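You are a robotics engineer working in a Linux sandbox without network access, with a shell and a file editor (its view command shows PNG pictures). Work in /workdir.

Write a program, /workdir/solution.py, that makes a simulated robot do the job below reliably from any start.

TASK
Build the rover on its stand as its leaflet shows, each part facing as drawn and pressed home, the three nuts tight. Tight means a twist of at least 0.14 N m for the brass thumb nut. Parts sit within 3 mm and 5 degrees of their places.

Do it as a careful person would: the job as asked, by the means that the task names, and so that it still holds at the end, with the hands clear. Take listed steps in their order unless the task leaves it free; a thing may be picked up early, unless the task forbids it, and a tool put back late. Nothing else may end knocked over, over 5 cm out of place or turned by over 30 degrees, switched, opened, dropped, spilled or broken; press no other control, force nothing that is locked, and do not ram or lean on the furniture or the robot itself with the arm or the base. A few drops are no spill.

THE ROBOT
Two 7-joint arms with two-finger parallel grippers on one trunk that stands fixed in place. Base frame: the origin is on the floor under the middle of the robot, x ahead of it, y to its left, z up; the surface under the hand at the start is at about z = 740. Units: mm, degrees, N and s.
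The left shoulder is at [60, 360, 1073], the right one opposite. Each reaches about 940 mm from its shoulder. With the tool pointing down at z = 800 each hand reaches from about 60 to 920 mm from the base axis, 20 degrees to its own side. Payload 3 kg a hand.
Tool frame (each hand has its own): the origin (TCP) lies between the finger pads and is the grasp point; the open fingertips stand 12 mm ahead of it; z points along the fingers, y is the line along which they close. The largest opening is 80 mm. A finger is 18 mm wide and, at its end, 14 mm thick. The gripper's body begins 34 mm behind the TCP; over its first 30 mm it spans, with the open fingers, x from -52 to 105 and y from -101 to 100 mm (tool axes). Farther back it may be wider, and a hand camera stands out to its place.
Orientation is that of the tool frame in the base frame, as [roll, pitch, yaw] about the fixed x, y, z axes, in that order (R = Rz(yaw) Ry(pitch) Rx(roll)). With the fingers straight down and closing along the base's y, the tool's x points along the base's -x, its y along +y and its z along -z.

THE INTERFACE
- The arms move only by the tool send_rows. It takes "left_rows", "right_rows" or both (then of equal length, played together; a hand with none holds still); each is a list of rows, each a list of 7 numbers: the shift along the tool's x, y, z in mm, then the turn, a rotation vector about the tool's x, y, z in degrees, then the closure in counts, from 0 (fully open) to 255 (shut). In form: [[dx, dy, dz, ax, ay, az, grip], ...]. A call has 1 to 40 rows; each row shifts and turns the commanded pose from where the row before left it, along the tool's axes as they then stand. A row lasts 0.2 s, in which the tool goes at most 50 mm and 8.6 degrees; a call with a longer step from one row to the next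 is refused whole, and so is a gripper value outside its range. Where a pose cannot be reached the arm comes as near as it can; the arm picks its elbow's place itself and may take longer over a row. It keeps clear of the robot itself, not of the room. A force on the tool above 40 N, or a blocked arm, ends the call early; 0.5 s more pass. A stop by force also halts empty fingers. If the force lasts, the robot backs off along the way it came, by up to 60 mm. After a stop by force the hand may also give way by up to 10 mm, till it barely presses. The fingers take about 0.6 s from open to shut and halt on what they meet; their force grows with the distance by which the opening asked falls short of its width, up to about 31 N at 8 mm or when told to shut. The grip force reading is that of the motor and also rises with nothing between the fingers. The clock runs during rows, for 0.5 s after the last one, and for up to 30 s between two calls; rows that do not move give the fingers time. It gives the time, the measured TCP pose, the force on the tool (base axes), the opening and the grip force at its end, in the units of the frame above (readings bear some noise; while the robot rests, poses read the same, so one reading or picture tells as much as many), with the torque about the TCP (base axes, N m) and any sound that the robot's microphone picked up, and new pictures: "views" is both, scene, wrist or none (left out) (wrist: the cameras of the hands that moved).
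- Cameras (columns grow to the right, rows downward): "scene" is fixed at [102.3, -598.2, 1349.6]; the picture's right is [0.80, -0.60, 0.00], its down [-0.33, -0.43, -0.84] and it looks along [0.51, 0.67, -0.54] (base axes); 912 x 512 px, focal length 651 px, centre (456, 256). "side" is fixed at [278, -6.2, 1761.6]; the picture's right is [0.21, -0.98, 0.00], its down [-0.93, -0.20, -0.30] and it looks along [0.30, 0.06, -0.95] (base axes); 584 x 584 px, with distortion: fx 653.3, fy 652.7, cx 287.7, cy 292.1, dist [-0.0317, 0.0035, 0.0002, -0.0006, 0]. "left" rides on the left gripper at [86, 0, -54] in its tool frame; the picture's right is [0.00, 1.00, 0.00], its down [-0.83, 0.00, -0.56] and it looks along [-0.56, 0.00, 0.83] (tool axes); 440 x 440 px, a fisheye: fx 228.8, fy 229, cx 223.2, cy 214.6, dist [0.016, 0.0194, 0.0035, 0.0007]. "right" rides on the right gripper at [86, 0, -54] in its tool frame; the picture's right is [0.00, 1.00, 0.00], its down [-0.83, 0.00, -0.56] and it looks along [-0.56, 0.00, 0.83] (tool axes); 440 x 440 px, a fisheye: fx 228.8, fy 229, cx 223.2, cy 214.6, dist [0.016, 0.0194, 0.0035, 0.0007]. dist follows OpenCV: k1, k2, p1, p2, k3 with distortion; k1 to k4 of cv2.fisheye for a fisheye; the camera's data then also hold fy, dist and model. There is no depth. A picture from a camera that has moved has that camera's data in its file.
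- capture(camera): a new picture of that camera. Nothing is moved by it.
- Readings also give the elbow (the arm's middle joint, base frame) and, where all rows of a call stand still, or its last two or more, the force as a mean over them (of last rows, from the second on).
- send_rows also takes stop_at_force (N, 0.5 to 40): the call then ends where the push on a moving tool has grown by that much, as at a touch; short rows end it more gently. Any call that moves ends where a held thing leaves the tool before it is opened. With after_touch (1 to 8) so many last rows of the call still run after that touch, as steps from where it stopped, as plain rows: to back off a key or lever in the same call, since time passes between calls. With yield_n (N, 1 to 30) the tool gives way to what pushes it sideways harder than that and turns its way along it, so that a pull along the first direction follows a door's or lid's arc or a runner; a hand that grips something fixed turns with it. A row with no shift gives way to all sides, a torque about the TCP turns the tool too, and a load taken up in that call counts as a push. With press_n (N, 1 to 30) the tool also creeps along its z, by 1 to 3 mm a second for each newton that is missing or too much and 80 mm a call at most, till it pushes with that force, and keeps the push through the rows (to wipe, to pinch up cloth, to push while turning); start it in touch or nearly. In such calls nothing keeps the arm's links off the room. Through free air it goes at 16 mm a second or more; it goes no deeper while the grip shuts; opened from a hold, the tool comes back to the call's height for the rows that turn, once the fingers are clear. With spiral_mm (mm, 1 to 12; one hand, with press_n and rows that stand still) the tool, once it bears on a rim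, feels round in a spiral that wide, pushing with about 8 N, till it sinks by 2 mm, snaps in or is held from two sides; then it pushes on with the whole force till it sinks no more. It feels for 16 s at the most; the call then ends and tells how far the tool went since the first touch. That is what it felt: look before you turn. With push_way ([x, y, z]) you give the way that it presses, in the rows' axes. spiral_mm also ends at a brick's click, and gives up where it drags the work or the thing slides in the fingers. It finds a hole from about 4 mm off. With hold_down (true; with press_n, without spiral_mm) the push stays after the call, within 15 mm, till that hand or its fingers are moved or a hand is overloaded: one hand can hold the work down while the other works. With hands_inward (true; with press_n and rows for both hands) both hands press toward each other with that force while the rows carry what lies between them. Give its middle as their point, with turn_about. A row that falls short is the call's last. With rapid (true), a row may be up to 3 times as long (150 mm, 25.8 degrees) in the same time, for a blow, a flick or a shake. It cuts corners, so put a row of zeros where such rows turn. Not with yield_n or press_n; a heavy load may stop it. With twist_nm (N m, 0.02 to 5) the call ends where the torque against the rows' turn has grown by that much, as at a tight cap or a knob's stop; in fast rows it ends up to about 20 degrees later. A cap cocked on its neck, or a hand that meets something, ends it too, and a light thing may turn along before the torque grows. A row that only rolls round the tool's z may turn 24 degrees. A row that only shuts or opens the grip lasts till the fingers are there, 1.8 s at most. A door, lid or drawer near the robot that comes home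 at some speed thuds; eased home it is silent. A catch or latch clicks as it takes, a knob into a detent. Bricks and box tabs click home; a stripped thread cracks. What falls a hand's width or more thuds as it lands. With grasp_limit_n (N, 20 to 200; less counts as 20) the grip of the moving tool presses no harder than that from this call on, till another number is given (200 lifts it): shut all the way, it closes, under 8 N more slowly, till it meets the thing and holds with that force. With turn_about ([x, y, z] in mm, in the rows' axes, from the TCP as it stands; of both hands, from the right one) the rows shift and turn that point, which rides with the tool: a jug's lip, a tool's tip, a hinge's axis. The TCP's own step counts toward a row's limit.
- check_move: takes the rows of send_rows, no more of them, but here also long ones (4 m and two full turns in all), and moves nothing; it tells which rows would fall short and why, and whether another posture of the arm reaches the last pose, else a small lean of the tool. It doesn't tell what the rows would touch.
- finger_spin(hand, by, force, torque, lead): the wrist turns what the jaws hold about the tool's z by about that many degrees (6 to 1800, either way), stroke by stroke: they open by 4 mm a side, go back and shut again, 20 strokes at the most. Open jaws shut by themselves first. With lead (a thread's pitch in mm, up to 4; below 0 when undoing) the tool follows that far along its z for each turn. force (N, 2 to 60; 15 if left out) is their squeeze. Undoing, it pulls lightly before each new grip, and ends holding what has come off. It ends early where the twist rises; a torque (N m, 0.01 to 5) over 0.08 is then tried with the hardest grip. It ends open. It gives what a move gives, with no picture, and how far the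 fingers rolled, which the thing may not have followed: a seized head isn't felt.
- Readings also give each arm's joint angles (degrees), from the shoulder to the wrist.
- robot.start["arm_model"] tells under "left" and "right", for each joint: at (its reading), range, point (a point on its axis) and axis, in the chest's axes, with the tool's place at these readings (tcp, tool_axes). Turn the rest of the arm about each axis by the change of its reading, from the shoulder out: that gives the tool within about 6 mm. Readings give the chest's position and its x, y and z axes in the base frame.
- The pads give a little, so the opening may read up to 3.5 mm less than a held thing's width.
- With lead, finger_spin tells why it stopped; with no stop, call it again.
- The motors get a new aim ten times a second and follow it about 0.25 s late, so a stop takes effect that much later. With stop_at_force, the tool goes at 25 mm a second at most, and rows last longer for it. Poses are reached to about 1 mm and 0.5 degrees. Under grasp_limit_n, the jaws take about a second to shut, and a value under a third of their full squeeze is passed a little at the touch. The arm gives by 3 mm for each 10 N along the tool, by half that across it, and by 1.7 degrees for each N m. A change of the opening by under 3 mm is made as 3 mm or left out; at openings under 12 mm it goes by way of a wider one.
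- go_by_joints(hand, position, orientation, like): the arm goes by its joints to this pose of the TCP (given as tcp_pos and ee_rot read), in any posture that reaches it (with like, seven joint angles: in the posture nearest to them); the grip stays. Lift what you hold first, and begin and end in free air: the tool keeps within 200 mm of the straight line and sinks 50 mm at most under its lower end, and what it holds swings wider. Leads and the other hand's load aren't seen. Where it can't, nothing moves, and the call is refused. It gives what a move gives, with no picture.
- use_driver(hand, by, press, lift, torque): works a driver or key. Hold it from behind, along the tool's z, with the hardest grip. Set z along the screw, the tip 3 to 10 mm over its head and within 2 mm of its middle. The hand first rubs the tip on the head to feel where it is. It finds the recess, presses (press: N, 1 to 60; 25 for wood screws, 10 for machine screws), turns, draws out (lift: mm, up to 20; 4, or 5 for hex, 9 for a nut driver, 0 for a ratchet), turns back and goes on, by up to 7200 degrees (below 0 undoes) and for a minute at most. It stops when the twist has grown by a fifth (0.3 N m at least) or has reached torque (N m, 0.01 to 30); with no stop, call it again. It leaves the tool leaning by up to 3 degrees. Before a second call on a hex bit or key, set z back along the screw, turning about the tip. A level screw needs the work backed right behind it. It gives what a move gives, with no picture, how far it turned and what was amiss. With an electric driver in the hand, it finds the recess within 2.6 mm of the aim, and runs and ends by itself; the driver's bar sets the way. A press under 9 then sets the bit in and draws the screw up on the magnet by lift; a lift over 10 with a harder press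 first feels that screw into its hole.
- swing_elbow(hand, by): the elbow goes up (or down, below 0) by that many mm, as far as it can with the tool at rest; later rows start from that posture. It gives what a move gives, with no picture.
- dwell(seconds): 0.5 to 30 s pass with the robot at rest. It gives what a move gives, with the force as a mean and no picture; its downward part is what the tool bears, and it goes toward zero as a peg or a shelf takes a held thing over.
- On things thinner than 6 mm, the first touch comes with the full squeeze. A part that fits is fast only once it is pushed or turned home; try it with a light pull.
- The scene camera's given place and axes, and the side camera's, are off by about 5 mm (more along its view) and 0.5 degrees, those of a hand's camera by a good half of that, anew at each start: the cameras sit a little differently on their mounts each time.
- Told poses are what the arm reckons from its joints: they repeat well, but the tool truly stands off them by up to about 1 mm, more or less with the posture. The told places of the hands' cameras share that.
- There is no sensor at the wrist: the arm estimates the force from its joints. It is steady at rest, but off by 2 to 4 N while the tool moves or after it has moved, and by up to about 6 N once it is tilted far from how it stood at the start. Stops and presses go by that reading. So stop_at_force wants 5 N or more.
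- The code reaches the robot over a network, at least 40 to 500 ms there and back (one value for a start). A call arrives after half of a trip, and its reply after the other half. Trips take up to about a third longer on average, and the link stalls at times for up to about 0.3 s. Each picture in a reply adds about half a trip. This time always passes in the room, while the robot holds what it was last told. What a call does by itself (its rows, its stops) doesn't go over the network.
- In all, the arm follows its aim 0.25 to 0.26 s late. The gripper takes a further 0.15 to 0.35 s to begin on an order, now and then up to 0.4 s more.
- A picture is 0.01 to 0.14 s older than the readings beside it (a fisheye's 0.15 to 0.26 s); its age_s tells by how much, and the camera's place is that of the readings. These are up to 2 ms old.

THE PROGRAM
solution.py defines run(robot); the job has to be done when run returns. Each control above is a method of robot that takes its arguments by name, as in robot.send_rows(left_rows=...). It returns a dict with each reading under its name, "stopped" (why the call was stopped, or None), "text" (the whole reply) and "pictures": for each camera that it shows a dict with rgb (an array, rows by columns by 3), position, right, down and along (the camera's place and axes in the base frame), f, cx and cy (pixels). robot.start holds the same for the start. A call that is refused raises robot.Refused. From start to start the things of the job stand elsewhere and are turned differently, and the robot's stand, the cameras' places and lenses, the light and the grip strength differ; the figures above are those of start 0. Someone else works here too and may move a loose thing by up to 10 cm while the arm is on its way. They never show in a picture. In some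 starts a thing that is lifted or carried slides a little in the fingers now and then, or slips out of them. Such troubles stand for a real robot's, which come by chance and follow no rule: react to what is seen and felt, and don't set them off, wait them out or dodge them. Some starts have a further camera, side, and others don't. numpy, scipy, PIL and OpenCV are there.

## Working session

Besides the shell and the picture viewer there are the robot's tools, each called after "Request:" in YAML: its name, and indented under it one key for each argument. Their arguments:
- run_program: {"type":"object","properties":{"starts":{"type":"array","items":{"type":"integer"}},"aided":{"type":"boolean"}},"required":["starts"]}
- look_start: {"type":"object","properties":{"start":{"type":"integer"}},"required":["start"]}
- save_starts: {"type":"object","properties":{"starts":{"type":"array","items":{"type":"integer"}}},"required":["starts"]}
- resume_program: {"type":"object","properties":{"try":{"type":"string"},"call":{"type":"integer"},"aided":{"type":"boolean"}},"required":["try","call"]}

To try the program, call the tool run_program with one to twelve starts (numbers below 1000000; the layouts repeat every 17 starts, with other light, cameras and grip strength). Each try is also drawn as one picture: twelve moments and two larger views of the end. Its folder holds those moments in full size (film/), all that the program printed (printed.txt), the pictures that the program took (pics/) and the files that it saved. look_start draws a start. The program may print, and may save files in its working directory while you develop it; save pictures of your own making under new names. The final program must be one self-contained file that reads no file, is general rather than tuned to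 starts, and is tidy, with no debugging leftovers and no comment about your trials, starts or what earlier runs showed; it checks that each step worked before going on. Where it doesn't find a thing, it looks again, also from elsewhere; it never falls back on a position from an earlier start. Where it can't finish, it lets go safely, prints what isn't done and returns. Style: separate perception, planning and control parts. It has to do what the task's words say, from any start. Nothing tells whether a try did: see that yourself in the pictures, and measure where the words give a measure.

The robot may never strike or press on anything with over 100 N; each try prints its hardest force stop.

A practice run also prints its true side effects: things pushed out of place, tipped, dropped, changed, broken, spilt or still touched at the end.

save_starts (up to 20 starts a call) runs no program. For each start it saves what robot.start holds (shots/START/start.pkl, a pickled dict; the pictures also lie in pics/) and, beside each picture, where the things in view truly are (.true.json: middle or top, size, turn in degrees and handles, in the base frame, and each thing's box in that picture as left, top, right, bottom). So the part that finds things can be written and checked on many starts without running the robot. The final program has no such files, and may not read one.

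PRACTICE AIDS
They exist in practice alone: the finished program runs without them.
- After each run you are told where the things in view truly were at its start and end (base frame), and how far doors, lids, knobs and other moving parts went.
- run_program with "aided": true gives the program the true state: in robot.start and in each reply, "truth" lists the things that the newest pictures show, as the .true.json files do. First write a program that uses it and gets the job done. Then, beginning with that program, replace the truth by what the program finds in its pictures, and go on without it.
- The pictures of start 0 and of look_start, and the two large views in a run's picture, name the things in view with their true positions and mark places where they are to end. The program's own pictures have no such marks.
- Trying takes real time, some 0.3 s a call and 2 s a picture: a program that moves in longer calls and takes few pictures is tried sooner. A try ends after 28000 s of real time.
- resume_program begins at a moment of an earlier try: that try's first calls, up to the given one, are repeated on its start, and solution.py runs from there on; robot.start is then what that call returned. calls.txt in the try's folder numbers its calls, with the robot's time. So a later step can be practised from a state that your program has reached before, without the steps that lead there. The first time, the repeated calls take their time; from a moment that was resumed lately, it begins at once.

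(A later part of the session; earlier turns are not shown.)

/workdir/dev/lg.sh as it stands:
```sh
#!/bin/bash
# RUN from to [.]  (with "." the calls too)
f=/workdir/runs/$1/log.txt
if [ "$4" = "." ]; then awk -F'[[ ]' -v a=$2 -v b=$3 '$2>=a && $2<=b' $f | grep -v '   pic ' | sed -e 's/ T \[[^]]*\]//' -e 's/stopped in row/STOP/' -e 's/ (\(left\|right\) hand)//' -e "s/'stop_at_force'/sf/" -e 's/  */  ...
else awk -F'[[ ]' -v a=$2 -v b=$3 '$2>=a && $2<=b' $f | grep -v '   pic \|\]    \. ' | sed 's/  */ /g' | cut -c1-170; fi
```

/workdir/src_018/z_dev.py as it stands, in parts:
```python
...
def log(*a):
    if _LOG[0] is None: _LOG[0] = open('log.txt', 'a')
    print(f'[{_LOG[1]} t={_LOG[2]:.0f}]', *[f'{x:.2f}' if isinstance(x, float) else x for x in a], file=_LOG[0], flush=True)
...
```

```bash
cd /workdir && dev/lg.sh 018_start175 795 850; echo ------; dev/lg.sh 018_start181 60 430
```

```text
[798 t=1268] seat right nut 0.95 [ 0.3 -0.3 0.8] rover [-0.2 -0.9 -0. 0. -0.2 0. ]
[798 t=1268] DONE right nut True
[798 t=1268] ===== sensor
[800 t=1277] take sensor [848.8 23.7 740. ] left cost 7.3 tilt 30 rough False width 43.4 pick 4.5 open 77 place 0.1 [ 705. 38. 34. -114.] [625. 53. 38. 57.]
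[804 t=1285] confirm sensor 0.00 [-7.6 5.1 2.3]
[804 t=1285] SETBACK the part isn't where it was
[818 t=1304] search sensor 0 0 2 1.03 [881.1 27.7 747.6] up [1.0, 0.0, 0.0]
[818 t=1304] discover sensor 1.03 [881.1 27.7 747.6] up [1.0, 0.0, 0.0] yaw 161.88 fallen True
[818 t=1304] SETBACK there is no way to take the part
[829 t=1339] search sensor 0 0 2 1.00 [881.2 27.9 747.6] up [1.0, 0.0, 0.0]
[829 t=1339] discover sensor 1.00 [881.2 27.9 747.6] up [1.0, 0.0, 0.0] yaw 166.29 fallen True
[829 t=1339] SETBACK there is no way to take the part
[841 t=1375] search sensor 0 0 2 1.01 [881.2 27.8 747.6] up [1.0, 0.0, 0.0]
[841 t=1375] discover sensor 1.01 [881.2 27.8 747.6] up [1.0, 0.0, 0.0] yaw 174.80 fallen True
[841 t=1375] SETBACK there is no way to take the part
------
[60 t=104] slide [0. 0. 0.] score 0.4891903 width 12.50 12.50
[68 t=114] felt front battery 1.07
[70 t=116] pressed front battery -0.23 True
[74 t=120] seat front battery 0.97 [-0.5 -0.4 0.6] rover [-0.5 0.8 0.1 0.1 -0. 0.1]
[74 t=120] DONE front battery True
[74 t=120] ===== rear battery
[76 t=126] take battery [465.8 203.4 740. ] left cost 4.4 tilt 6 rough False width 14.0 pick 3.0 open 30 place 0.9 [379. 16. 17. -37.] [677. 57. 6. -51.]
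[79 t=130] confirm battery 0.01 [-10.1 2. -0.1]
[79 t=130] SETBACK the part isn't where it was
[90 t=144] search battery 0 0 1 1.10 [485. 106. 747.] up [-0.0, -0.0, 1.0]
[90 t=144] discover battery 1.10 [485. 106. 747.] up [-0.0, -0.0, 1.0] yaw 16.26 fallen False
[90 t=144] take battery [485.1 105.5 740. ] left cost 11.7 tilt 24 rough True width 27.3 pick 4.4 open 77 place 1.2 [452. 37. 39. -34.] [619. 65. 6. 10.]
[94 t=159] confirm battery 1.11 [0.5 0.2 0.2]
[98 t=164] confirm battery 0.95 [ 0.4 -0.5 -0.1]
[104 t=171] SETBACK the part slipped out of the fingers
[116 t=184] search battery 0 0 1 1.05 [474.4 41.3 747. ] up [0.0, 0.0, 1.0]
[116 t=184] discover battery 1.05 [474.4 41.3 747. ] up [0.0, 0.0, 1.0] yaw 16.52 fallen False
[118 t=191] take battery [474.5 40.8 740. ] right cost 1.0 tilt 0 rough False width 14.0 pick 0.2 open 30 place 0.9 [501. 24. 0. -62.] [593. 39. 0. -65.]
[124 t=200] confirm battery 1.01 [-0.8 1.5 -0.3]
[128 t=205] confirm battery 0.93 [-0.1 0.9 -0.2]
[138 t=214] slide [0. 0. 0.] score 0.5024249 width 12.60 12.60
[145 t=222] felt rear battery 9.81
[146 t=227] spiral rear battery 1.21 lateral [0.1 0.7 1.2] False
[149 t=230] pressed rear battery -0.49 True
[153 t=234] seat rear battery 0.98 [ 0.1 -0.4 0.5] rover [0. 0.7 0.1 0.1 0. 0.1]
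[153 t=234] DONE rear battery True
[153 t=234] ===== bumper
[157 t=241] take bumper [659.9 44. 740. ] left cost 0.5 tilt 12 rough False width 55.6 pick 0.0 open 72 place 0.2 [634. 54. 9. -30.] [ 587. 29. 16. -129.]
[160 t=246] confirm bumper 1.04 [-1.9 0.1 0.5]
[164 t=251] confirm bumper 0.97 [-1.3 -0.2 0.3]
[170 t=258] SETBACK the part slipped out of the fingers
[181 t=272] search bumper 0 0 4 0.99 [554. 35.9 750. ] up [0.69, -0.0, 0.72]
[181 t=272] discover bumper 0.99 [554. 35.9 750. ] up [0.69, -0.0, 0.72] yaw 67.56 fallen True
[181 t=272] take bumper [557.5 44.3 743.5] left cost 2.9 tilt -24 rough True width 55.6 pick 0.2 open 72 place 0.2 [537. 39. 31. -51.] [ 577. 34. 44. -108.]
[185 t=283] confirm bumper 1.17 [-0.5 -1.6 -0.1]
[189 t=287] confirm bumper 1.00 [-0.6 -0.4 -0.1]
[216 t=328] search bumper 0 0 2 1.05 [ 486.1 -150.5 751. ] up [0.0, -0.0, 1.0]
[216 t=328] discover bumper 1.05 [ 486.1 -150.5 751. ] up [0.0, -0.0, 1.0] yaw 60.00 fallen False
[216 t=328] take bumper [ 487.1 -148.7 740. ] right cost 0.4 tilt 6 rough False width 55.6 pick 0.2 open 72 place 0.1 [421. 22. 9. -26.] [560. 41. 4. 24.]
[220 t=333] confirm bumper 1.07 [ 1.1 -0.1 -0. ]
[224 t=337] confirm bumper 0.99 [1.2 0.3 0.1]
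[233 t=346] slide [0. 0. 0.] score 0.6082613 width 55.10 55.10
[240 t=356] felt bumper 4.64
[241 t=373] spiral bumper 0.96 lateral [0.3 1.1 0.9] False
[245 t=378] pressed bumper -0.25 True
[249 t=382] seat bumper 1.05 [ 0.1 -0.1 0.1] rover [-0.1 0.4 -0. 0. 0.1 -0. ]
[249 t=382] DONE bumper True
[249 t=382] ===== yellow motor
[251 t=387] take yellow motor [641.4 197.3 740. ] left cost 1.9 tilt -6 rough False width 19.0 pick 0.4 open 35 place 0.9 [511. 21. 8. -37.] [670. 46. 4. 34.]
[254 t=392] confirm yellow motor 1.06 [ 0.8 1.1 -0. ]
[258 t=397] confirm yellow motor 0.88 [0.1 0.4 0.1]
[267 t=405] slide [0. 0. 0.] score 0.70672554 width 18.40 18.40
[274 t=414] felt yellow motor 1.30
[277 t=418] pressed yellow motor 0.40 True
[281 t=421] seat yellow motor 0.93 [-0.1 0.8 -0.5] rover [-0.1 -0.8 0.1 -0.1 -0.2 -0.2]
[281 t=421] DONE yellow motor True
[281 t=421] ===== blue motor
[286 t=432] take blue motor [ 550.3 -374.8 740. ] right cost 2.1 tilt 6 rough False width 19.0 pick 0.6 open 35 place 0.9 [423. 19. 18. -62.] [648. 54. 3. 19.]
[292 t=439] confirm blue motor 0.94 [ 1.4 -0.1 0.4]
[296 t=443] confirm blue motor 0.84 [ 0.2 0.1 -0.2]
[305 t=453] slide [0. 0. 0.] score 0.51318526 width 18.40 18.40
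[312 t=462] felt blue motor 1.39
[316 t=467] pressed blue motor -0.11 True
[320 t=470] seat blue motor 0.87 [ 0.2 -0.6 -0.5] rover [-0.6 0.3 0. 0. 0.2 -0.2]
[320 t=470] DONE blue motor True
[320 t=470] ===== rear sleeve
[320 t=470] take sleeve [459.7 95.5 740. ] right cost 0.5 tilt 6 rough False width 14.2 pick 0.3 open 30 place 0.1 [531. 31. 12. 72.] [672. 59. 3. -20.]
[326 t=477] confirm sleeve 0.00 [-3.2 -5.1 0. ]
[326 t=477] SETBACK the part isn't where it was
[343 t=502] search sleeve 0 0 5 0.68 [438.7 128.1 747.1] up [1.0, 0.1, -0.0]
[343 t=502] search sleeve 0 0 5 0.67 [438.7 138.3 747.1] up [1.0, 0.1, -0.0]
[343 t=502] search sleeve 0 5 5 0.65 [438.6 128.3 744.2] up [0.99, -0.1, -0.05]
[343 t=502] search sleeve 0 5 5 0.62 [438.9 138.7 743. ] up [0.98, 0.18, -0.12]
[355 t=520] hunch sleeve 0.64 [437.6 130.5 743.5]
[355 t=520] search sleeve 0 0 5 0.68 [438. 129.6 747.1] up [1.0, 0.1, -0.0]
[355 t=520] search sleeve 0 0 5 0.59 [438.4 143.1 747.1] up [1.0, 0.1, -0.0]
[355 t=520] search sleeve 0 5 5 0.69 [438.8 129.2 738.8] up [1.0, 0.02, -0.03]
[355 t=520] search sleeve 0 5 5 0.52 [436.4 143.9 762.3] up [0.85, 0.49, -0.16]
[355 t=520] discover sleeve 0.69 [438.8 129.2 738.8] up [1.0, 0.02, -0.03] yaw 119.09 fallen True
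[357 t=528] take sleeve [438.8 115.2 739.2] right cost 40.3 tilt 0 rough True width 14.0 pick 6.7 open 30 place 0.2 [542. 29. 0. -38.] [ 648. 72. 11. -162.]
[363 t=537] confirm sleeve 0.50 [ 0.5 -1.5 0.4]
[363 t=537] SETBACK the part isn't where it was
[377 t=560] search sleeve 0 0 5 0.71 [438.2 129.9 747.1] up [1.0, 0.1, -0.0]
[377 t=560] search sleeve 0 0 5 0.65 [446.5 208.5 747.1] up [1.0, 0.1, 0.0]
[377 t=560] search sleeve 0 5 5 0.68 [438.4 129.7 744.4] up [0.98, -0.17, -0.04]
[377 t=560] search sleeve 0 5 5 0.45 [446.6 220.3 745. ] up [0.95, 0.18, -0.26]
[388 t=577] hunch sleeve 0.75 [439. 129.7 739.1]
[388 t=577] search sleeve 0 0 5 0.67 [438.1 128.9 747.1] up [1.0, 0.1, -0.0]
[388 t=577] search sleeve 0 0 5 0.59 [438.6 144. 747.1] up [1.0, 0.1, 0.0]
[388 t=577] search sleeve 0 5 5 0.70 [439. 129.5 738.8] up [1.0, -0.06, 0.04]
[388 t=577] search sleeve 0 5 5 0.65 [435.9 144.2 759.4] up [0.95, 0.3, -0.03]
[388 t=577] discover sleeve 0.70 [439. 129.7 739.1] up [1.0, 0.08, -0.02] yaw 168.10 fallen True
[388 t=577] take sleeve [439. 115.7 739.3] left cost 40.9 tilt 0 rough True width 13.6 pick 9.4 open 78 place 0.1 [395. 12. 0. -60.] [639. 79. 28. 29.]
[392 t=587] confirm sleeve 0.69 [ 0.5 -0.4 0.3]
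[396 t=592] confirm sleeve 0.52 [-0.3 1.2 0.1]
[401 t=598] confirm wheel 0.96 [-2.4 1.1 -0.8]
[401 t=598] confirm driver 0.81 [-3.1 -0.5 -1.1]
[401 t=598] confirm sleeve 0.97 [ 1.6 0.4 -0. ]
[401 t=598] SETBACK the fingers didn't close on the part
[412 t=612] search sleeve 0 0 5 0.72 [438.3 130.1 747.1] up [1.0, 0.1, -0.0]
[412 t=612] search sleeve 0 0 5 0.72 [438.6 207.4 747.1] up [1.0, 0.1, -0.0]
[412 t=612] search sleeve 0 5 5 0.68 [438.4 130. 744.8] up [0.93, 0.34, 0.14]
[412 t=612] search sleeve 0 5 5 0.63 [439.2 207.8 743.2] up [0.95, 0.26, -0.17]
[424 t=631] hunch sleeve 0.74 [439. 210. 737.9]
[424 t=631] search sleeve 0 0 5 0.68 [438.1 209.1 747.1] up [1.0, 0.1, -0.0]
[424 t=631] search sleeve 0 0 5 0.55 [438. 161.7 747.1] up [1.0, 0.1, -0.0]
[424 t=631] search sleeve 0 5 5 0.65 [439.1 210.1 741. ] up [0.96, 0.16, 0.23]
[424 t=631] search sleeve 0 5 5 0.47 [438.5 158.9 740.8] up [0.99, -0.12, 0.01]
[424 t=631] discover sleeve 0.69 [439. 210. 737.9] up [0.92, 0.37, -0.11] yaw 164.62 fallen True
[424 t=631] SETBACK there is no way to take the part
```

View /workdir/runs/018_start175/film.png

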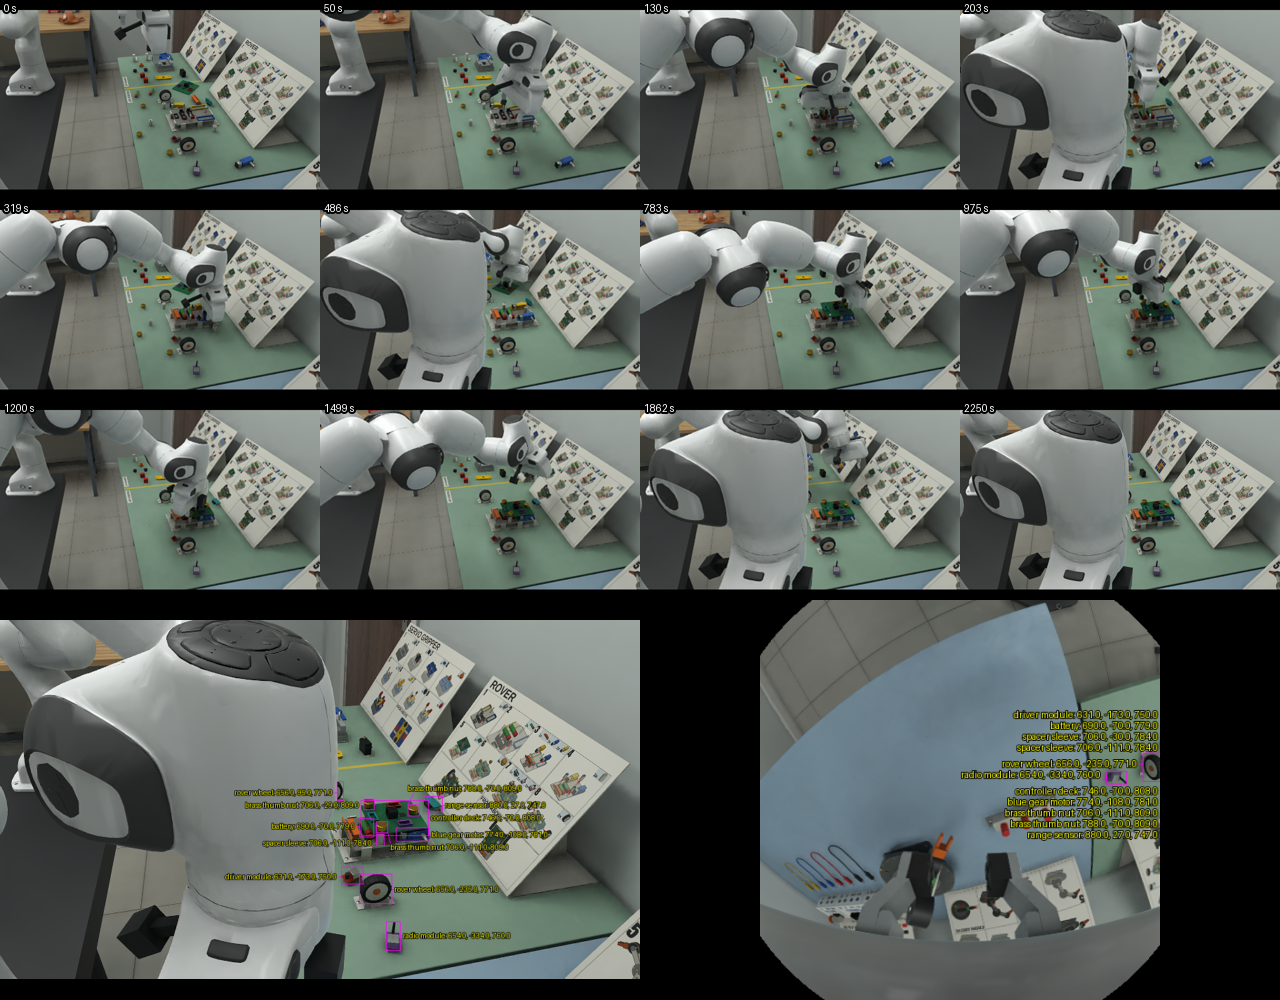

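```bash
cd /workdir && dev/lg.sh 018_start181 88 118 . 200; grep -n "pic" runs/018_start181/log.txt | awk -F'[][ ]' '$2>=76 && $2<=130' | head -20; ls runs/018_start181/pics | sed -n 20,90p | tr '\n' ' '
```

```text
[88 t=144] . l n=1 [495.2 243.2 903.4] yaw=-127 err=0.5/0.2 w=30.4 F [0.5 0.3 2.1] q [ 17 2 -4 144 15 40 54] 
[89 t=144] . l n=1 [495.2 243.2 903.4] yaw=-127 err=0.5/0.2 w=30.4 F [0.6 0.3 1.9] q [ 17 2 -4 144 15 40 54] 
[90 t=144] search battery 0 0 1 1.10 [485. 106. 747.] up [-0.0, -0.0, 1.0]
[90 t=144] discover battery 1.10 [485. 106. 747.] up [-0.0, -0.0, 1.0] yaw 16.26 fallen False
[90 t=144] take battery [485.1 105.5 740. ] left cost 11.7 tilt 24 rough True width 27.3 pick 4.4 open 77 place 1.2 [452. 37. 39. -34.] [619. 65. 6. 10.]
[91 t=157] . l n=21 [468.2 105. 817. ] yaw=76 err=0.2/0.3 w=77.0 F [2. 0.6 3.4] q [ 31 21 6 132 -37 43 -37] 
[92 t=159] . l n=1 [468.1 105. 817. ] yaw=76 err=0.3/0.3 w=77.0 F [2.1 0.6 3.2] q [ 31 21 6 132 -37 43 -37] 
[93 t=159] . l n=1 [468.1 105. 817. ] yaw=76 err=0.3/0.3 w=77.0 F [2.1 0.6 3.3] q [ 31 21 6 132 -37 43 -37] 
[94 t=159] confirm battery 1.11 [0.5 0.2 0.2]
[95 t=161] . l n=3 [468. 104.8 798.8] yaw=76 err=0.9/0.4 w=77.0 F [0.6 0.4 2.1] q [ 31 24 5 131 -38 41 -35] 
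[96 t=163] . l n=9 {sf: 7} [468.2 104.8 756.2] yaw=76 err=1.0/0.4 w=77.0 F [ 0.8 -0.1 4.2] q [ 32 30 4 129 -42 38 -31] 
[97 t=164] . l n=1 [468.3 104.9 756.4] yaw=76 err=0.8/0.4 w=77.0 F [ 0.7 -0.1 4.2] q [ 32 30 4 129 -42 38 -31] 
[98 t=164] confirm battery 0.95 [ 0.4 -0.5 -0.1]
[99 t=166] . l n=2 [468.2 104.5 756.9] yaw=76 err=0.9/0.4 w=12.7 F [1.6 0.1 5.3] q [ 32 30 4 129 -42 38 -31] heard: thud, thud
[100 t=167] . l n=1 [468.2 104.5 756.9] yaw=76 err=0.9/0.4 w=12.7 F [1.7 0. 5.3] q [ 32 30 4 129 -42 38 -31] 
[102 t=168] . l n=3 [468. 105.3 791.7] yaw=76 err=0.7/0.4 w=12.7 F [0.1 0.8 2.6] q [ 31 25 5 131 -39 41 -34] 
[103 t=169] . l n=1 [468.3 105.1 806.3] yaw=76 err=0.7/0.3 w=12.7 F [1.6 0.2 1.9] q [ 31 22 6 132 -38 42 -36] 
[104 t=171] . l n=10 [481.8 1.7 806.8] yaw=120 err=74.0/30.6 w=0.0 F [0.1 0.1 1.9] q [ 33 34 9 110 -13 56 -10] STOP 6: the held thing left the tool; the commanded pose is now the measured one
[104 t=171] SETBACK the part slipped out of the fingers
[105 t=172] . l n=3 [515.1 -34.5 903.8] yaw=133 err=0.2/0.3 w=0.0 F [1. 0.5 1.7] q [ 32 26 10 107 -6 58 -2] 
[106 t=173] . l n=1 [515.2 -34.5 903.7] yaw=133 err=0.2/0.2 w=0.0 F [0.8 0.2 2.1] q [ 32 26 10 106 -6 58 -2] 
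[107 t=174] . l n=1 [515.2 -34.5 903.6] yaw=133 err=0.3/0.2 w=0.0 F [0.9 0.2 2. ] q [ 32 26 10 106 -6 58 -2] 
[109 t=176] . l n=9 [459.3 -41.7 903.5] yaw=63 err=0.5/0.2 w=0.0 F [1.7 0.2 1. ] q [ 29 19 19 120 -22 47 -55] 
[110 t=177] . l n=1 [459.3 -41.7 903.9] yaw=63 err=0.3/0.2 w=0.0 F [0.7 0.6 1.7] q [ 29 19 19 120 -21 47 -55] 
[111 t=178] . l n=1 [459.3 -41.7 903.8] yaw=63 err=0.3/0.2 w=0.0 F [0.9 0.6 1.8] q [ 29 19 19 120 -21 47 -55] 
[113 t=182] . l n=18 [527.9 20.8 903.8] yaw=-157 err=0.7/0.5 w=0.0 F [ 0.3 -0.4 1.7] q [ 30 20 4 116 9 49 51] 
[114 t=183] . l n=1 [528. 21. 903.6] yaw=-157 err=0.9/0.3 w=0.0 F [-0.1 0. 1.5] q [ 30 20 4 116 9 49 51] 
[115 t=184] . l n=1 [528. 21. 903.7] yaw=-157 err=0.8/0.3 w=0.0 F [ 0.2 -0.2 1.5] q [ 30 20 4 116 9 49 51] 
[116 t=184] search battery 0 0 1 1.05 [474.4 41.3 747. ] up [0.0, 0.0, 1.0]
[116 t=184] discover battery 1.05 [474.4 41.3 747. ] up [0.0, 0.0, 1.0] yaw 16.52 fallen False
[117 t=189] . l n=14 [ 430.7 599.1 1030.4] yaw=-155 err=1.2/0.1 w=0.0 F [0.4 0.6 2.4] q [ -1 -18 -31 142 -11 54 1] 
[118 t=191] . l n=0 {'joints': 1} [ 430.3 599. 1030.8] yaw=-155 err=0.0/0.0 w=0.0 F [-0.2 -0.7 3.4] q [-15 -16 -17 142 -6 54 -3] 
[118 t=191] take battery [474.5 40.8 740. ] right cost 1.0 tilt 0 rough False width 14.0 pick 0.2 open 30 place 0.9 [501. 24. 0. -62.] [593. 39. 0. -65.]
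89:[76 t=126] take battery [465.8 203.4 740. ] left cost 4.4 tilt 6 rough False width 14.0 pick 3.0 open 30 place 0.9 [379.  16.  17. -37.] [677.  57.   6. -51.]
93:[79 t=130]     pic 19 confirm
105:[90 t=144]     pic 22 discover
106:[90 t=144]     pic 22 discover
107:[90 t=144]     pic 22 discover
108:[90 t=144] take battery [485.1 105.5 740. ] left cost 11.7 tilt 24 rough True width 27.3 pick 4.4 open 77 place 1.2 [452.  37.  39. -34.] [619.  65.   6.  10.]
113:[94 t=159]     pic 23 confirm
118:[98 t=164]     pic 24 confirm
121:[101 t=167]     pic 25 taken
137:[116 t=184]     pic 28 discover
138:[116 t=184]     pic 28 discover
139:[116 t=184]     pic 28 discover
142:[118 t=191] take battery [474.5  40.8 740. ] right cost 1.0 tilt 0 rough False width 14.0 pick 0.2 open 30 place 0.9 [501.  24.   0. -62.] [593.  39.   0. -65.]
149:[124 t=200]     pic 29 confirm
154:[128 t=205]     pic 30 confirm
022_left.png 025_left.json 025_left.png 033_right.json 033_right.png 036_right.json 036_right.png 040_right.json 040_right.png 043_right.json 043_right.png 047_right.json 047_right.png 051_right.json 051_right.png 056_right.json 056_right.png 061_right.json 061_right.png 064_right.json 064_right.png 071_right.json 071_right.png 088_right.json 088_right.png 094_left.json 094_left.png 098_left.json 098_left.png 1002_left.json 1002_left.png 1006_left.json 1006_left.png 1010_left.json 1010_left.png 1015_left.json 1015_left.png 1019_left.json 1019_left.png 1023_left.json 1023_left.png 1027_left.json 1027_left.png 102_left.json 102_left.png 1031_left.json 1031_left.png 1034_left.json 1034_left.png 1037_left.json 1037_left.png 1041_left.json 1041_left.png 1046_left.json 1046_left.png 1052_left.json 1052_left.png 1055_left.json 1055_left.png 1059_left.json 1059_left.png 1064_left.json 1064_left.png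 1070_left.json 1070_left.png 1073_left.json 1073_left.png 1077_left.json 1077_left.png 107_left.json 107_left.png 
```

```bash
cd /workdir && python3 - <<'EOF'
import glob,cv2,numpy as np
fs=sorted((f for f in glob.glob('runs/018_start181/pics/*.png') if '/000_' not in f),key=lambda f:int(f.split('/')[-1].split('_')[0]))
ims=[cv2.imread(fs[i-1]) for i in (21,23,24,25,26,28)]
ims=[cv2.resize(i,None,fx=1.2,fy=1.2,interpolation=cv2.INTER_CUBIC) for i in ims]
cv2.imwrite('pics/m.png',np.vstack([np.hstack(ims[:3]),np.hstack(ims[3:])]))
EOF
```

```text
(no output)
```

View /workdir/pics/m.png

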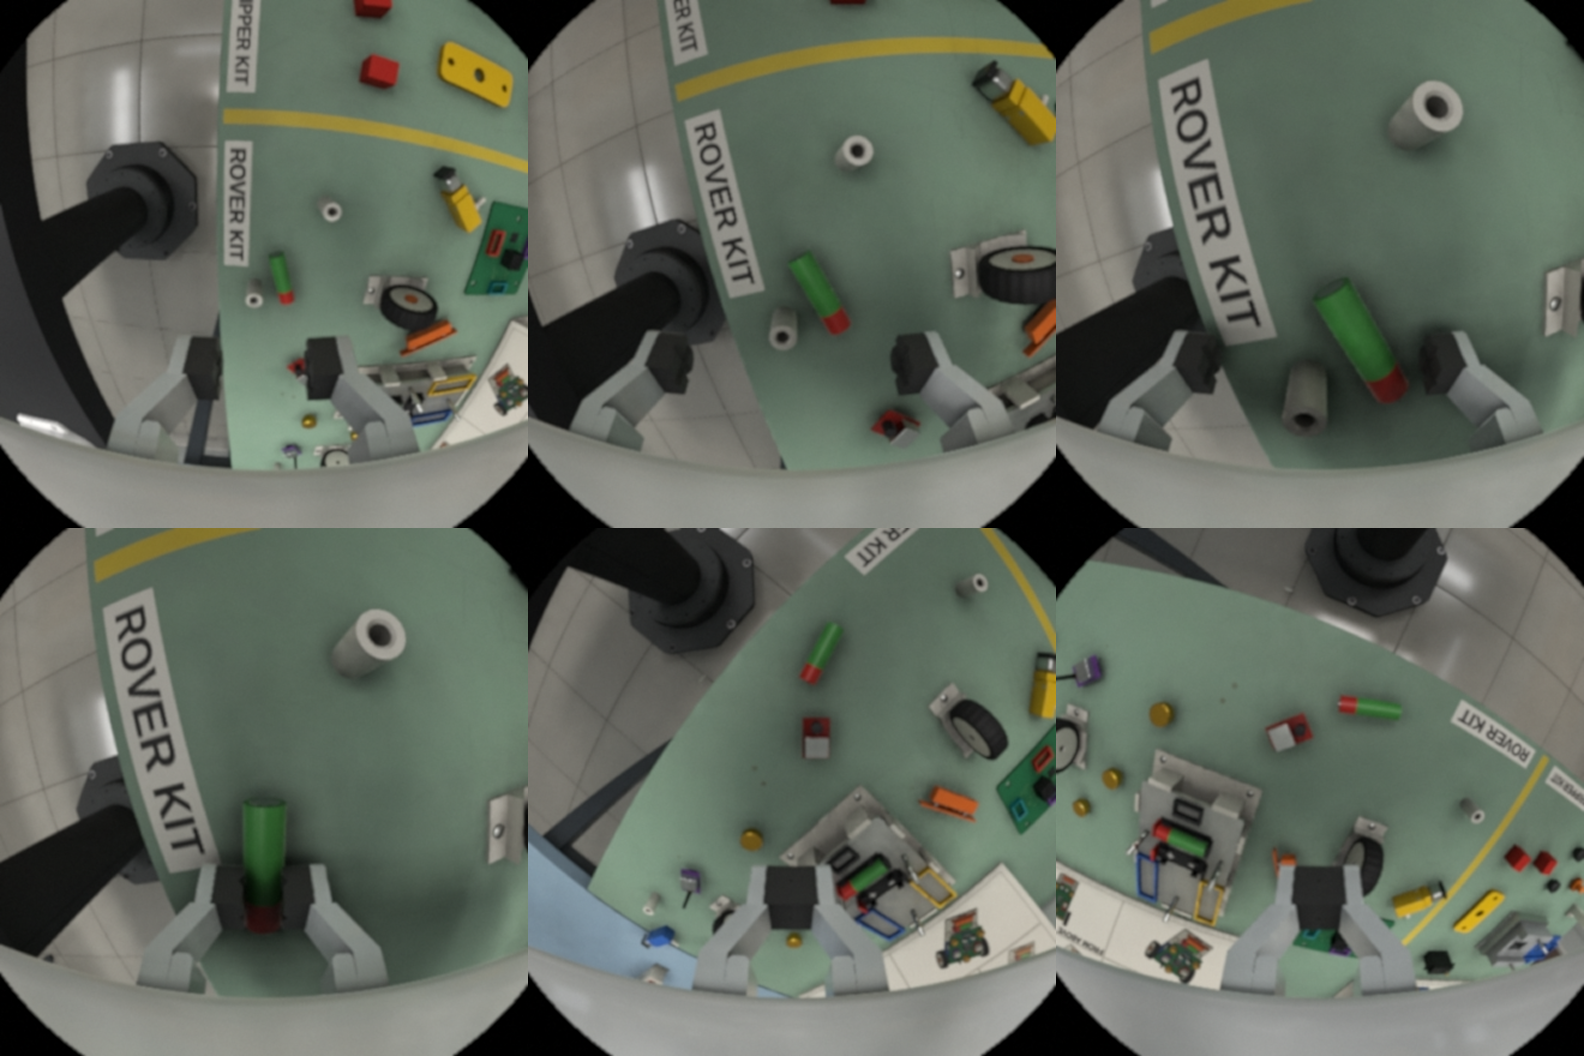

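```bash
cd /workdir && python3 - <<'EOF'
import glob,cv2,numpy as np,re
fs=sorted((f for f in glob.glob('runs/018_start175/pics/*.png') if '/000_' not in f),key=lambda f:int(f.split('/')[-1].split('_')[0]))
t=open('runs/018_start175/log.txt').read()
print(re.findall(r'\[(?:804|818|829|350|378) t=\d+\] +pic (\d+)',t))
ims=[cv2.imread(fs[i-1]) for i in (57,58,60,90,91,93)]
ims=[cv2.resize(i,None,fx=1.2,fy=1.2,interpolation=cv2.INTER_CUBIC) for i in ims]
cv2.imwrite('pics/m.png',np.vstack([np.hstack(ims[:3]),np.hstack(ims[3:])]))
EOF
cat dev/t_right.py; grep -h "discover sleeve" runs/01[4-8]*/log.txt | grep -v "^$" | cut -c1-130 | awk '{print $5, $NF}' | sort | uniq -c | tr '\n' ';'
```

```text
['60', '60', '60', '66', '66', '66', '90', '93', '93', '93', '96', '96', '96']
exec(open('/workdir/dev/t_plan.py').read().split('for st in [int')[0])
print([(k,len(grasps(k,Planner.SKEWS)),sorted({round(heading(g.pose[:3,1])) for g in grasps(k,Planner.SKEWS) if g.tilt==0})) for k in ('bumper','yellow motor','driver','sensor','battery')])
rng=np.random.default_rng(int(sys.argv[1]))
def settle3(kind,pose):
    R=placed(pose,(0,0,0))
    for it in range(400):
        o=[turn(z=y)@turn(x=1.5)@turn(z=-y)@R for y in range(0,360,20)]; b=min(o,key=lambda p:poise(kind,p))
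        if poise(kind,b)>poise(kind,R)-1e-3: break
        R=b
    c=carry(pose,centre_of_mass(kind)); R=moved(R,c-carry(R,centre_of_mass(kind))); return grounded(kind,R)
for kind in sys.argv[2:] or PINCHES:
    t=time.time(); print(kind,len(grasps_all_round(kind)),f'{time.time()-t:.1f}s')
    for rest in rests(kind)[1:]:
        st=int(rng.choice([0,1,3,5,6,10,11,15,16])); C,T,B,fixed=world(st); T=[x for x in T if rng.random()<.6]
        R0=Relief(B,fixed+T)
        while True:
            p=shift(C[0,3]+rng.uniform(-200,100),C[1,3]+rng.uniform(-280,280))@turn(z=rng.uniform(0,360))@rest
            if R0.room(carry(p,cloud(kind,4))+5*UP,1)>=4: break
        out=f'  up {rest[2,:3].round(1)} at {p[:2,3].round()}:'; t=time.time()
        for n in range(10):
            picks=Planner(LK,Relief(B,fixed+T+[(kind,p)])).picks(kind,p)
            tr=Planner(LK,R0).righting(kind,picks,rng.integers(360))
            if tr.cost==math.inf: out+=f' NONE({len(picks)})'; break
            p=settle3(kind,tr.place.part)
            out+=f' [{tr.cost:.0f} w{tr.grasp.width:.0f} {angle_between(tr.pick.tool[:3,2],-UP):.0f}/{angle_between(tr.place.tool[:3,2],-UP):.0f} {leaning(kind,tr.place.part):.0f}>{leaning(kind,p):.0f}]'
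            if not has_fallen(kind,p): break
        print(out,f'{(time.time()-t)/(n+1):.1f}s')
      1 0.56 True;      2 0.57 True;      5 0.58 True;      4 0.59 True;      2 0.60 True;      3 0.61 True;      4 0.69 True;      4 0.70 True;      6 0.71 True;      3 0.72 True;      1 0.92 True;      2 0.96 True;      1 1.01 True;      1 1.03 True;      1 1.04 True;      1 1.05 False;      1 1.07 False;      2 1.07 True;      2 1.08 False;      2 1.09 False;      3 1.10 False;
```

View /workdir/pics/m.png

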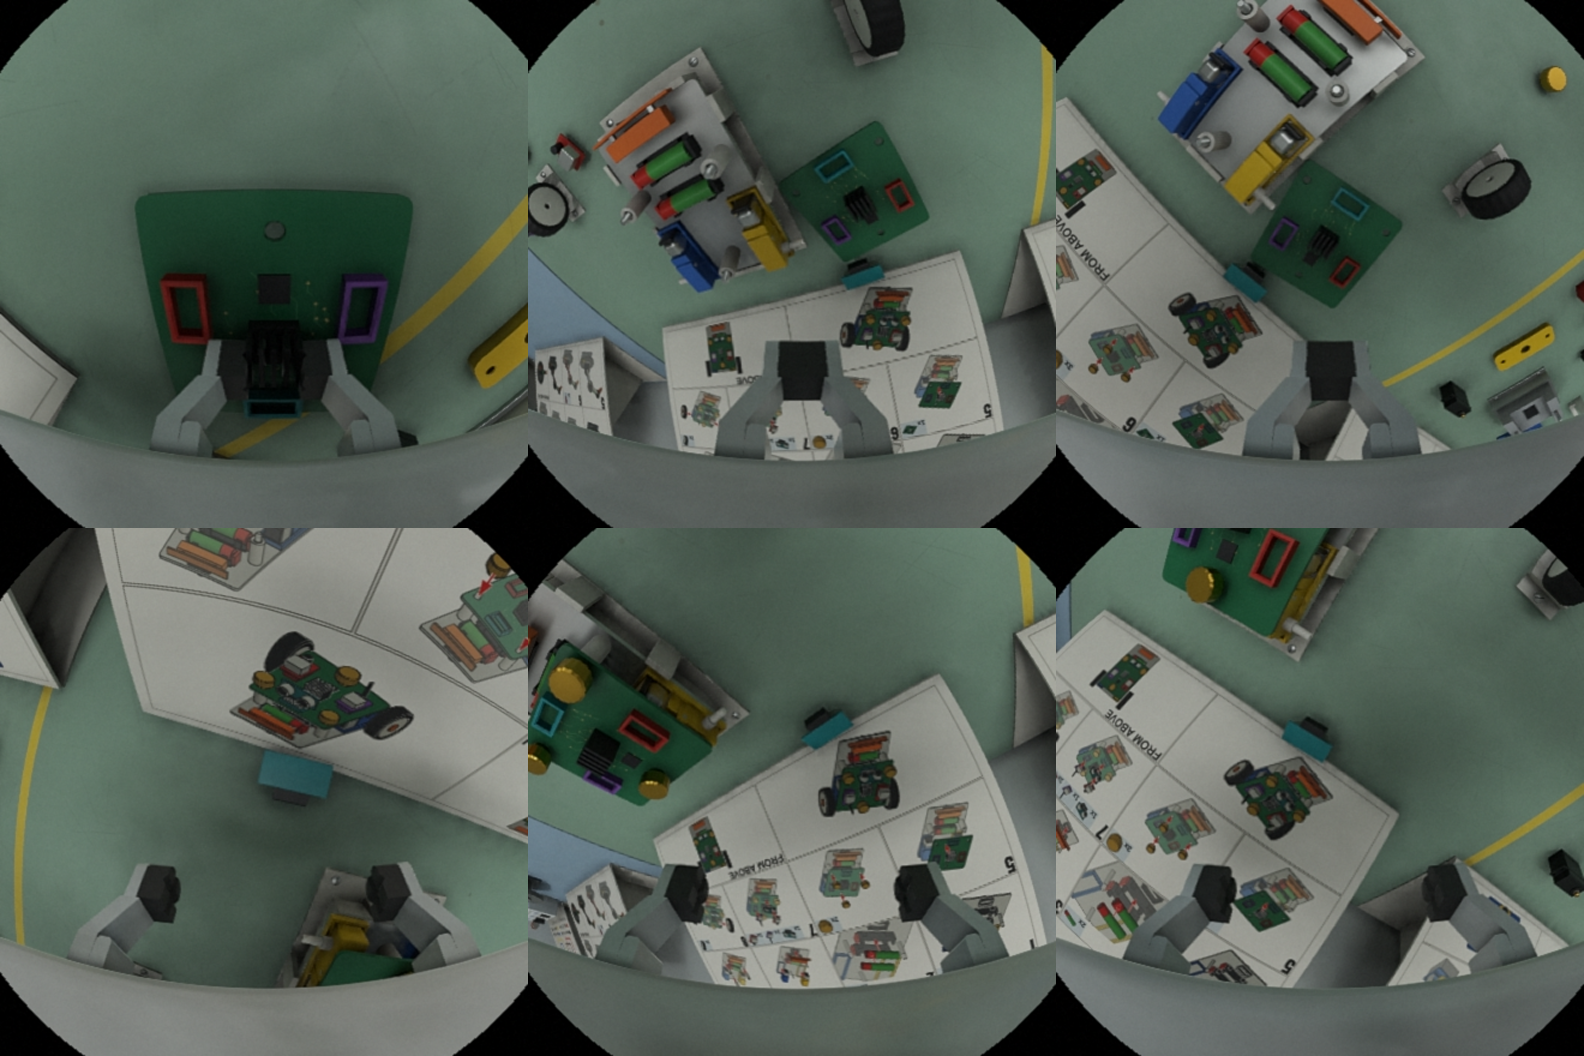

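```bash
cd /workdir && cat dev/lib.py | head -40; cat dev/t_plan.py | head -40; sed -n '/^def finger_shape/,/^$/p;/^HAND *=/,/^$/p' src/b_shapes.py; sed -n '/^def has_fallen/,$p' src/b_shapes.py | head -60
```

```text
import sys,glob,pickle,time,re,json,copy
sys.path.insert(0,'/workdir/dev')
for f in sorted(glob.glob('/workdir/src/[a-h]_*.py')): exec(compile(open(f).read(),f,'exec'))
from mont import mont
np.set_printoptions(suppress=True,linewidth=200,precision=2)
def load7(run):
    L=pickle.load(open(f'/workdir/runs/{run}/log.pkl','rb')); cams={}
    V={}
    for e in L:
        if e['side'] not in cams: cams[e['side']]=Camera(e['pic'])
        v=View(cams[e['side']],e['pic'],e['pose'],e['width']); v.side=e['side']; V[e['label']]=v
    return V,cams
def pair(v,scene,focus=None,size=390):
    sc=v.in_camera(list(scene)+[v.fingers]); win=window_around(v.lens,v.in_camera(focus) if focus else sc[:1],12)
    cp=Comparison(v,Drawing(v.lens,sc,win,2),0); k=size/max(cp.seen.shape[:2])
    return [cv2.resize((im*140/v.bench[1]).clip(0,255).astype(np.uint8),None,fx=k,fy=k,interpolation=cv2.INTER_CUBIC) for im in (cp.seen,cp.drawn*(.4+.6*cp.weight[...,None]))]
LAY=pickle.load(open('/workdir/dev/layouts.pkl','rb'))
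KIND={'controller deck':'deck','spacer sleeve':'sleeve','yellow gear motor':'yellow motor','blue gear motor':'blue motor','rover wheel':'wheel','battery':'battery','brass thumb nut':'nut','driver module':'driver','radio module':'radio','range sensor':'sensor'}
R8=[2,4,7,8,9,12,13,14,22]
def truth(start):
    L=LAY[start%17]; w=[t['centre'] for t in L if t['name']=='rover wheel']; C=shift(w[0][0]+75,np.mean([a[1] for a in w]),770); out=[]
    for t in L:
        k=KIND.get(t['name'])
        if k: out.append((k,shift(*t['centre'][:2],771 if k=='wheel' else 740)@turn(z=t['yaw']+(180 if k=='wheel' else 90))))
    return C,out
def readpic(f):
    d=json.load(open(f[:-4]+'.json')); d['rgb']=cv2.imread(f)[...,::-1].copy(); return d
def load8(start):
    run=f'/workdir/runs/008_start{start}'; L=pickle.load(open(run+'/log.pkl','rb'))
    fs=[f for f in sorted(glob.glob(run+'/pics/*.png')) if '000_' not in f]; cams={}; V=[]
    for e,f in zip(L,fs):
        d=readpic(f)
        if e['side'] not in cams: cams[e['side']]=Camera(d)
        v=View(cams[e['side']],d,e['pose'],e['width']); v.side=e['side']; v.label=e['label']; V.append(v)
    return V,cams
def cal8(st):
    V,cams=load8(st); C,S,m=pickle.load(open('/workdir/dev/cal8.pkl','rb'))[st]
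    for s in cams: cams[s].mount=m[s]
    return V,C,S
exec(open('/workdir/dev/lib.py').read())
start=pickle.load(open('/workdir/shots/2/start.pkl','rb')); LK={s:Linkage(start,s) for s in('left','right')}
def ways_of(step,C):
    seat=C@step.seat
    if step.kind=='nut': return [spun(np.eye(4),seat[:3,3],a) for a in(-25,-50)]
    if step.kind=='wheel': return [shift(*-C[:3,:3]@step.way*20)]
    return []
class FB:
    REACH,STEP=520,2
    def __init__(s,C):
        s.middle=np.round(C[:2,3]); g=grid(s.middle,520,740,2)-C[:3,3]; s.leaflets=np.clip(2.3*(g[...,0]-150),0,320).astype(np.float32)*((abs(g[...,1])<200)|(g[...,1]>290)); s.clutter=(25*((g[...,0]<-252)|(g[...,1]>350))).astype(np.float32)
def world(st):
    C,T=truth(st); B=FB(C); T.append(('bumper',shift(C[0,3]-225,C[1,3]-300,740)@turn(z=st*50)))
    fixed=[('chassis',C),('stand',C)]+[('cradle',p) for k,p in T if k=='wheel']
    if st in R8:
        V,C,S=cal8(st); B=Bench([Sight(v) for v in V if not v.label.startswith('close') and v.label!='cal3'],C[:3,3])
        for k,p in fixed+T: B.account_for(k,p)
    return C,T,B,fixed
for st in [int(a) for a in sys.argv[1:]]:
    C,T,B,fixed=world(st); print('start',st,C[:2,3])
    for step in STEPS:
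        t=time.time(); seat=C@step.seat; best=None
        for i,(k,p) in enumerate(T):
            if k==step.kind:
                P=Planner(LK,Relief(B,fixed+T[:i]+T[i+1:])); tr=P.transfer(k,p,seat,ways_of(step,C),best[0].cost if best else math.inf)
                if best is None or tr.cost<best[0].cost: best=tr,i,P
        tr,i,P=best; k,p=T.pop(i); msg=''
        if tr.cost>3 and k!='wheel':
            leg=P.relay(k,p,seat,ways_of(step,C),tr.cost-2)
            if leg.cost<math.inf: msg=f'RELAY {leg.cost:.1f} pick {leg.pick.cost:.1f} tilt {leg.grasp.tilt} rough {leg.grasp.rough} open {leg.pick.opening-leg.grasp.width:.0f}'
        if k=='nut':
            s=P.stroke(seat[:3,3])
            if s.cost>1.6: msg+=f' stroke {s.cost:.1f} {s.side} tilt {s.grasp.tilt} {s.start} arc {s.arc}'
        fixed.append((k,seat))
        if tr.cost==math.inf: print('  ',step.name,'INF',p[:2,3].round(),msg,f'[{time.time()-t:.1f}s]')
        elif tr.cost>3.5 or msg or time.time()-t>3: print('  ',step.name,f'{tr.cost:.1f} {tr.side} g={tr.grasp.cost:.1f} tilt={tr.grasp.tilt} pick={tr.pick.cost:.1f} place={tr.place.cost:.1f} open={tr.pick.opening-tr.grasp.width:.0f}',np.round(LK[tr.side].posture(tr.place.tool)),msg,f'[{time.time()-t:.1f}s]')
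def finger_shape(width):
    shape = []
    for s in (-1, 1):
        near, pad, back = s * width / 2, s * (width / 2 + 8.5), s * (width / 2 + 14)
        shape += [box("black", (-9, 9), (near, pad), (-6, 12)), box("finger", (-9, 9), (pad, back), (-6, 12)),
                  Solid("finger", shift(0, near + s * 16, -13) @ turn(x=s * 30), (10, 3.5, 10)),
                  box("finger", (-10.5, 10.5), (near + s * 13, near + s * 25), (-36, -22))]
    return shape

HAND = [box("finger", (-16, 16), (-95, 95), (-38, -34)), box("finger", (-19.5, 19.5), (-100, 100), (-58, -38)),
        box("finger", (-26, 26), (-104, 104), (-110, -58)), box("black", (-52, 26), (-18, 18), (-85, -47)),
        box("black", (68, 105), (-15, 15), (-74, -37)), box("black", (28, 86), (-10, 10), (-100, -58)),
        box("finger", (-55, 55), (-55, 55), (-260, -100))]
SHAPES = {
    "chassis": chassis_shape(), "stand": stand_shape(), "battery": battery_shape(), "bumper": bumper_shape(), "sleeve": sleeve_shape(),
    "yellow motor": motor_shape("yellow", 1), "blue motor": motor_shape("blue", -1), "deck": deck_shape(),
    "nut": nut_shape(), "sensor": sensor_shape(), "wheel": wheel_shape(), "cradle": cradle_shape(),
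    "cradled wheel": wheel_shape() + cradle_shape(),
    "radio": module_shape("purple", (-3.5, 16.6, 17.6, 18), (12, 2.1, 39.5)),
    "driver": module_shape("red", (-4.5, 15, 18, 20.2), (10.5, 4.3, 20.2))}
ROUND = {"battery": 1, "wheel": 1, "sleeve": 2, "nut": 2}

def has_fallen(kind, pose):
    return leaning(kind, pose) > 8 or abs(carry(pose, centre_of_mass(kind))[2] - BENCH_TOP - poise(kind, np.eye(4))) > 4


@functools.lru_cache(maxsize=None)
def rests(kind):
    """The different poses in which a part can lie on the bench, the upright one first."""
    def look(pose):
        if kind not in ROUND:
            return pose[2, :3]
        return abs(pose[2, 2]) if kind == "sleeve" else pose[2, ROUND[kind]]

    tips = [turn(z=yaw) @ turn(x=5) @ turn(z=-yaw) for yaw in range(0, 360, 30)]
    faces = [turn(*Rotation.align_vectors(-UP, face[:3])[0].as_rotvec(degrees=True)) for face in hull(kind).equations]
    found = [np.eye(4)]
    for pose in sorted(faces, key=lambda pose: poise(kind, pose)):
        if all(length(look(pose) - look(other)) > 0.2 for other in found):
            if min(poise(kind, tip @ pose) for tip in tips) > poise(kind, pose) - 0.1:
                found.append(pose)
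    return [grounded(kind, pose) for pose in found]


@functools.lru_cache(maxsize=None)
def lean_at_rest(kind, up):
    """How far off the upright a part ends when it is let go on the bench; up is the upright in its frame till then."""
    up, corners = unit(np.array(up)), hull(kind).points[hull(kind).vertices]
    ways = unit(np.array([way for way in itertools.product(range(-2, 3), repeat=3) if any(way)], float))
    while True:
        ups = np.vstack([up, unit(up + 0.035 * unit(across(ways, up)))])
        best = ((corners @ ups.T).min(0) + 0.003 * np.eye(len(ups))[0]).argmax()
        if not best:
            return abs(angle_between(up, np.eye(3)[1]) - 90) if ROUND.get(kind) == 1 else angle_between(up, UP)
        up = ups[best]


class Step:
    """One part of the leaflet: its seat in the chassis's frame, and the way that it goes in.

    It can first touch at the distance entry from its seat; nearer than inside it has found its socket."""

    def __init__(self, name, kind, seat, entry, inside, snaps=False, way=(0, 0, -1)):
        self.name, self.kind, self.seat, self.entry, self.inside = name, kind, seat, entry, inside
        self.snaps, self.lies_loose, self.way = snaps, not snaps and kind != "nut", np.array(way, float)


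STUD_NAMES = "rear", "left", "right"
STEPS = [
    Step("front battery", "battery", shift(-40, 0, 2.1), 11, 5.5, True),
    Step("rear battery", "battery", shift(-8, 0, 2.1), 11, 5.5, True),
    Step("bumper", "bumper", shift(-68.5, 0, 0.3), 6.5, 3.8, True),
    Step("yellow motor", "yellow motor", shift(44, 38, 0), 5.5, 3.2, True),
    Step("blue motor", "blue motor", shift(44, -38, 0), 5.5, 3.2, True),
    *(Step(name + " sleeve", "sleeve", shift(*stud), STUD_TOP, 1.5) for name, stud in zip(STUD_NAMES, STUDS)),
    Step("deck", "deck", shift(16, 0, 28), 10, 2.2),
    *(Step(name + " nut", "nut", shift(*stud, 30.2), 8, 8) for name, stud in zip(STUD_NAMES, STUDS)),
    Step("sensor", "sensor", shift(-29.4, 0, 30.6), 6.5, 3.8, True),
    Step("driver module", "driver", shift(28, 33, 30.6), 6.5, 3.8, True),
    Step("radio module", "radio", shift(28, -33, 30.6), 6.5, 3.8, True),
    Step("left wheel", "wheel", shift(64, 62.5, 11.5) @ turn(z=180), 12, 6, True, (0, -1, 0)),
    Step("right wheel", "wheel", shift(64, -62.5, 11.5), 12, 6, True, (0, 1, 0))]
```

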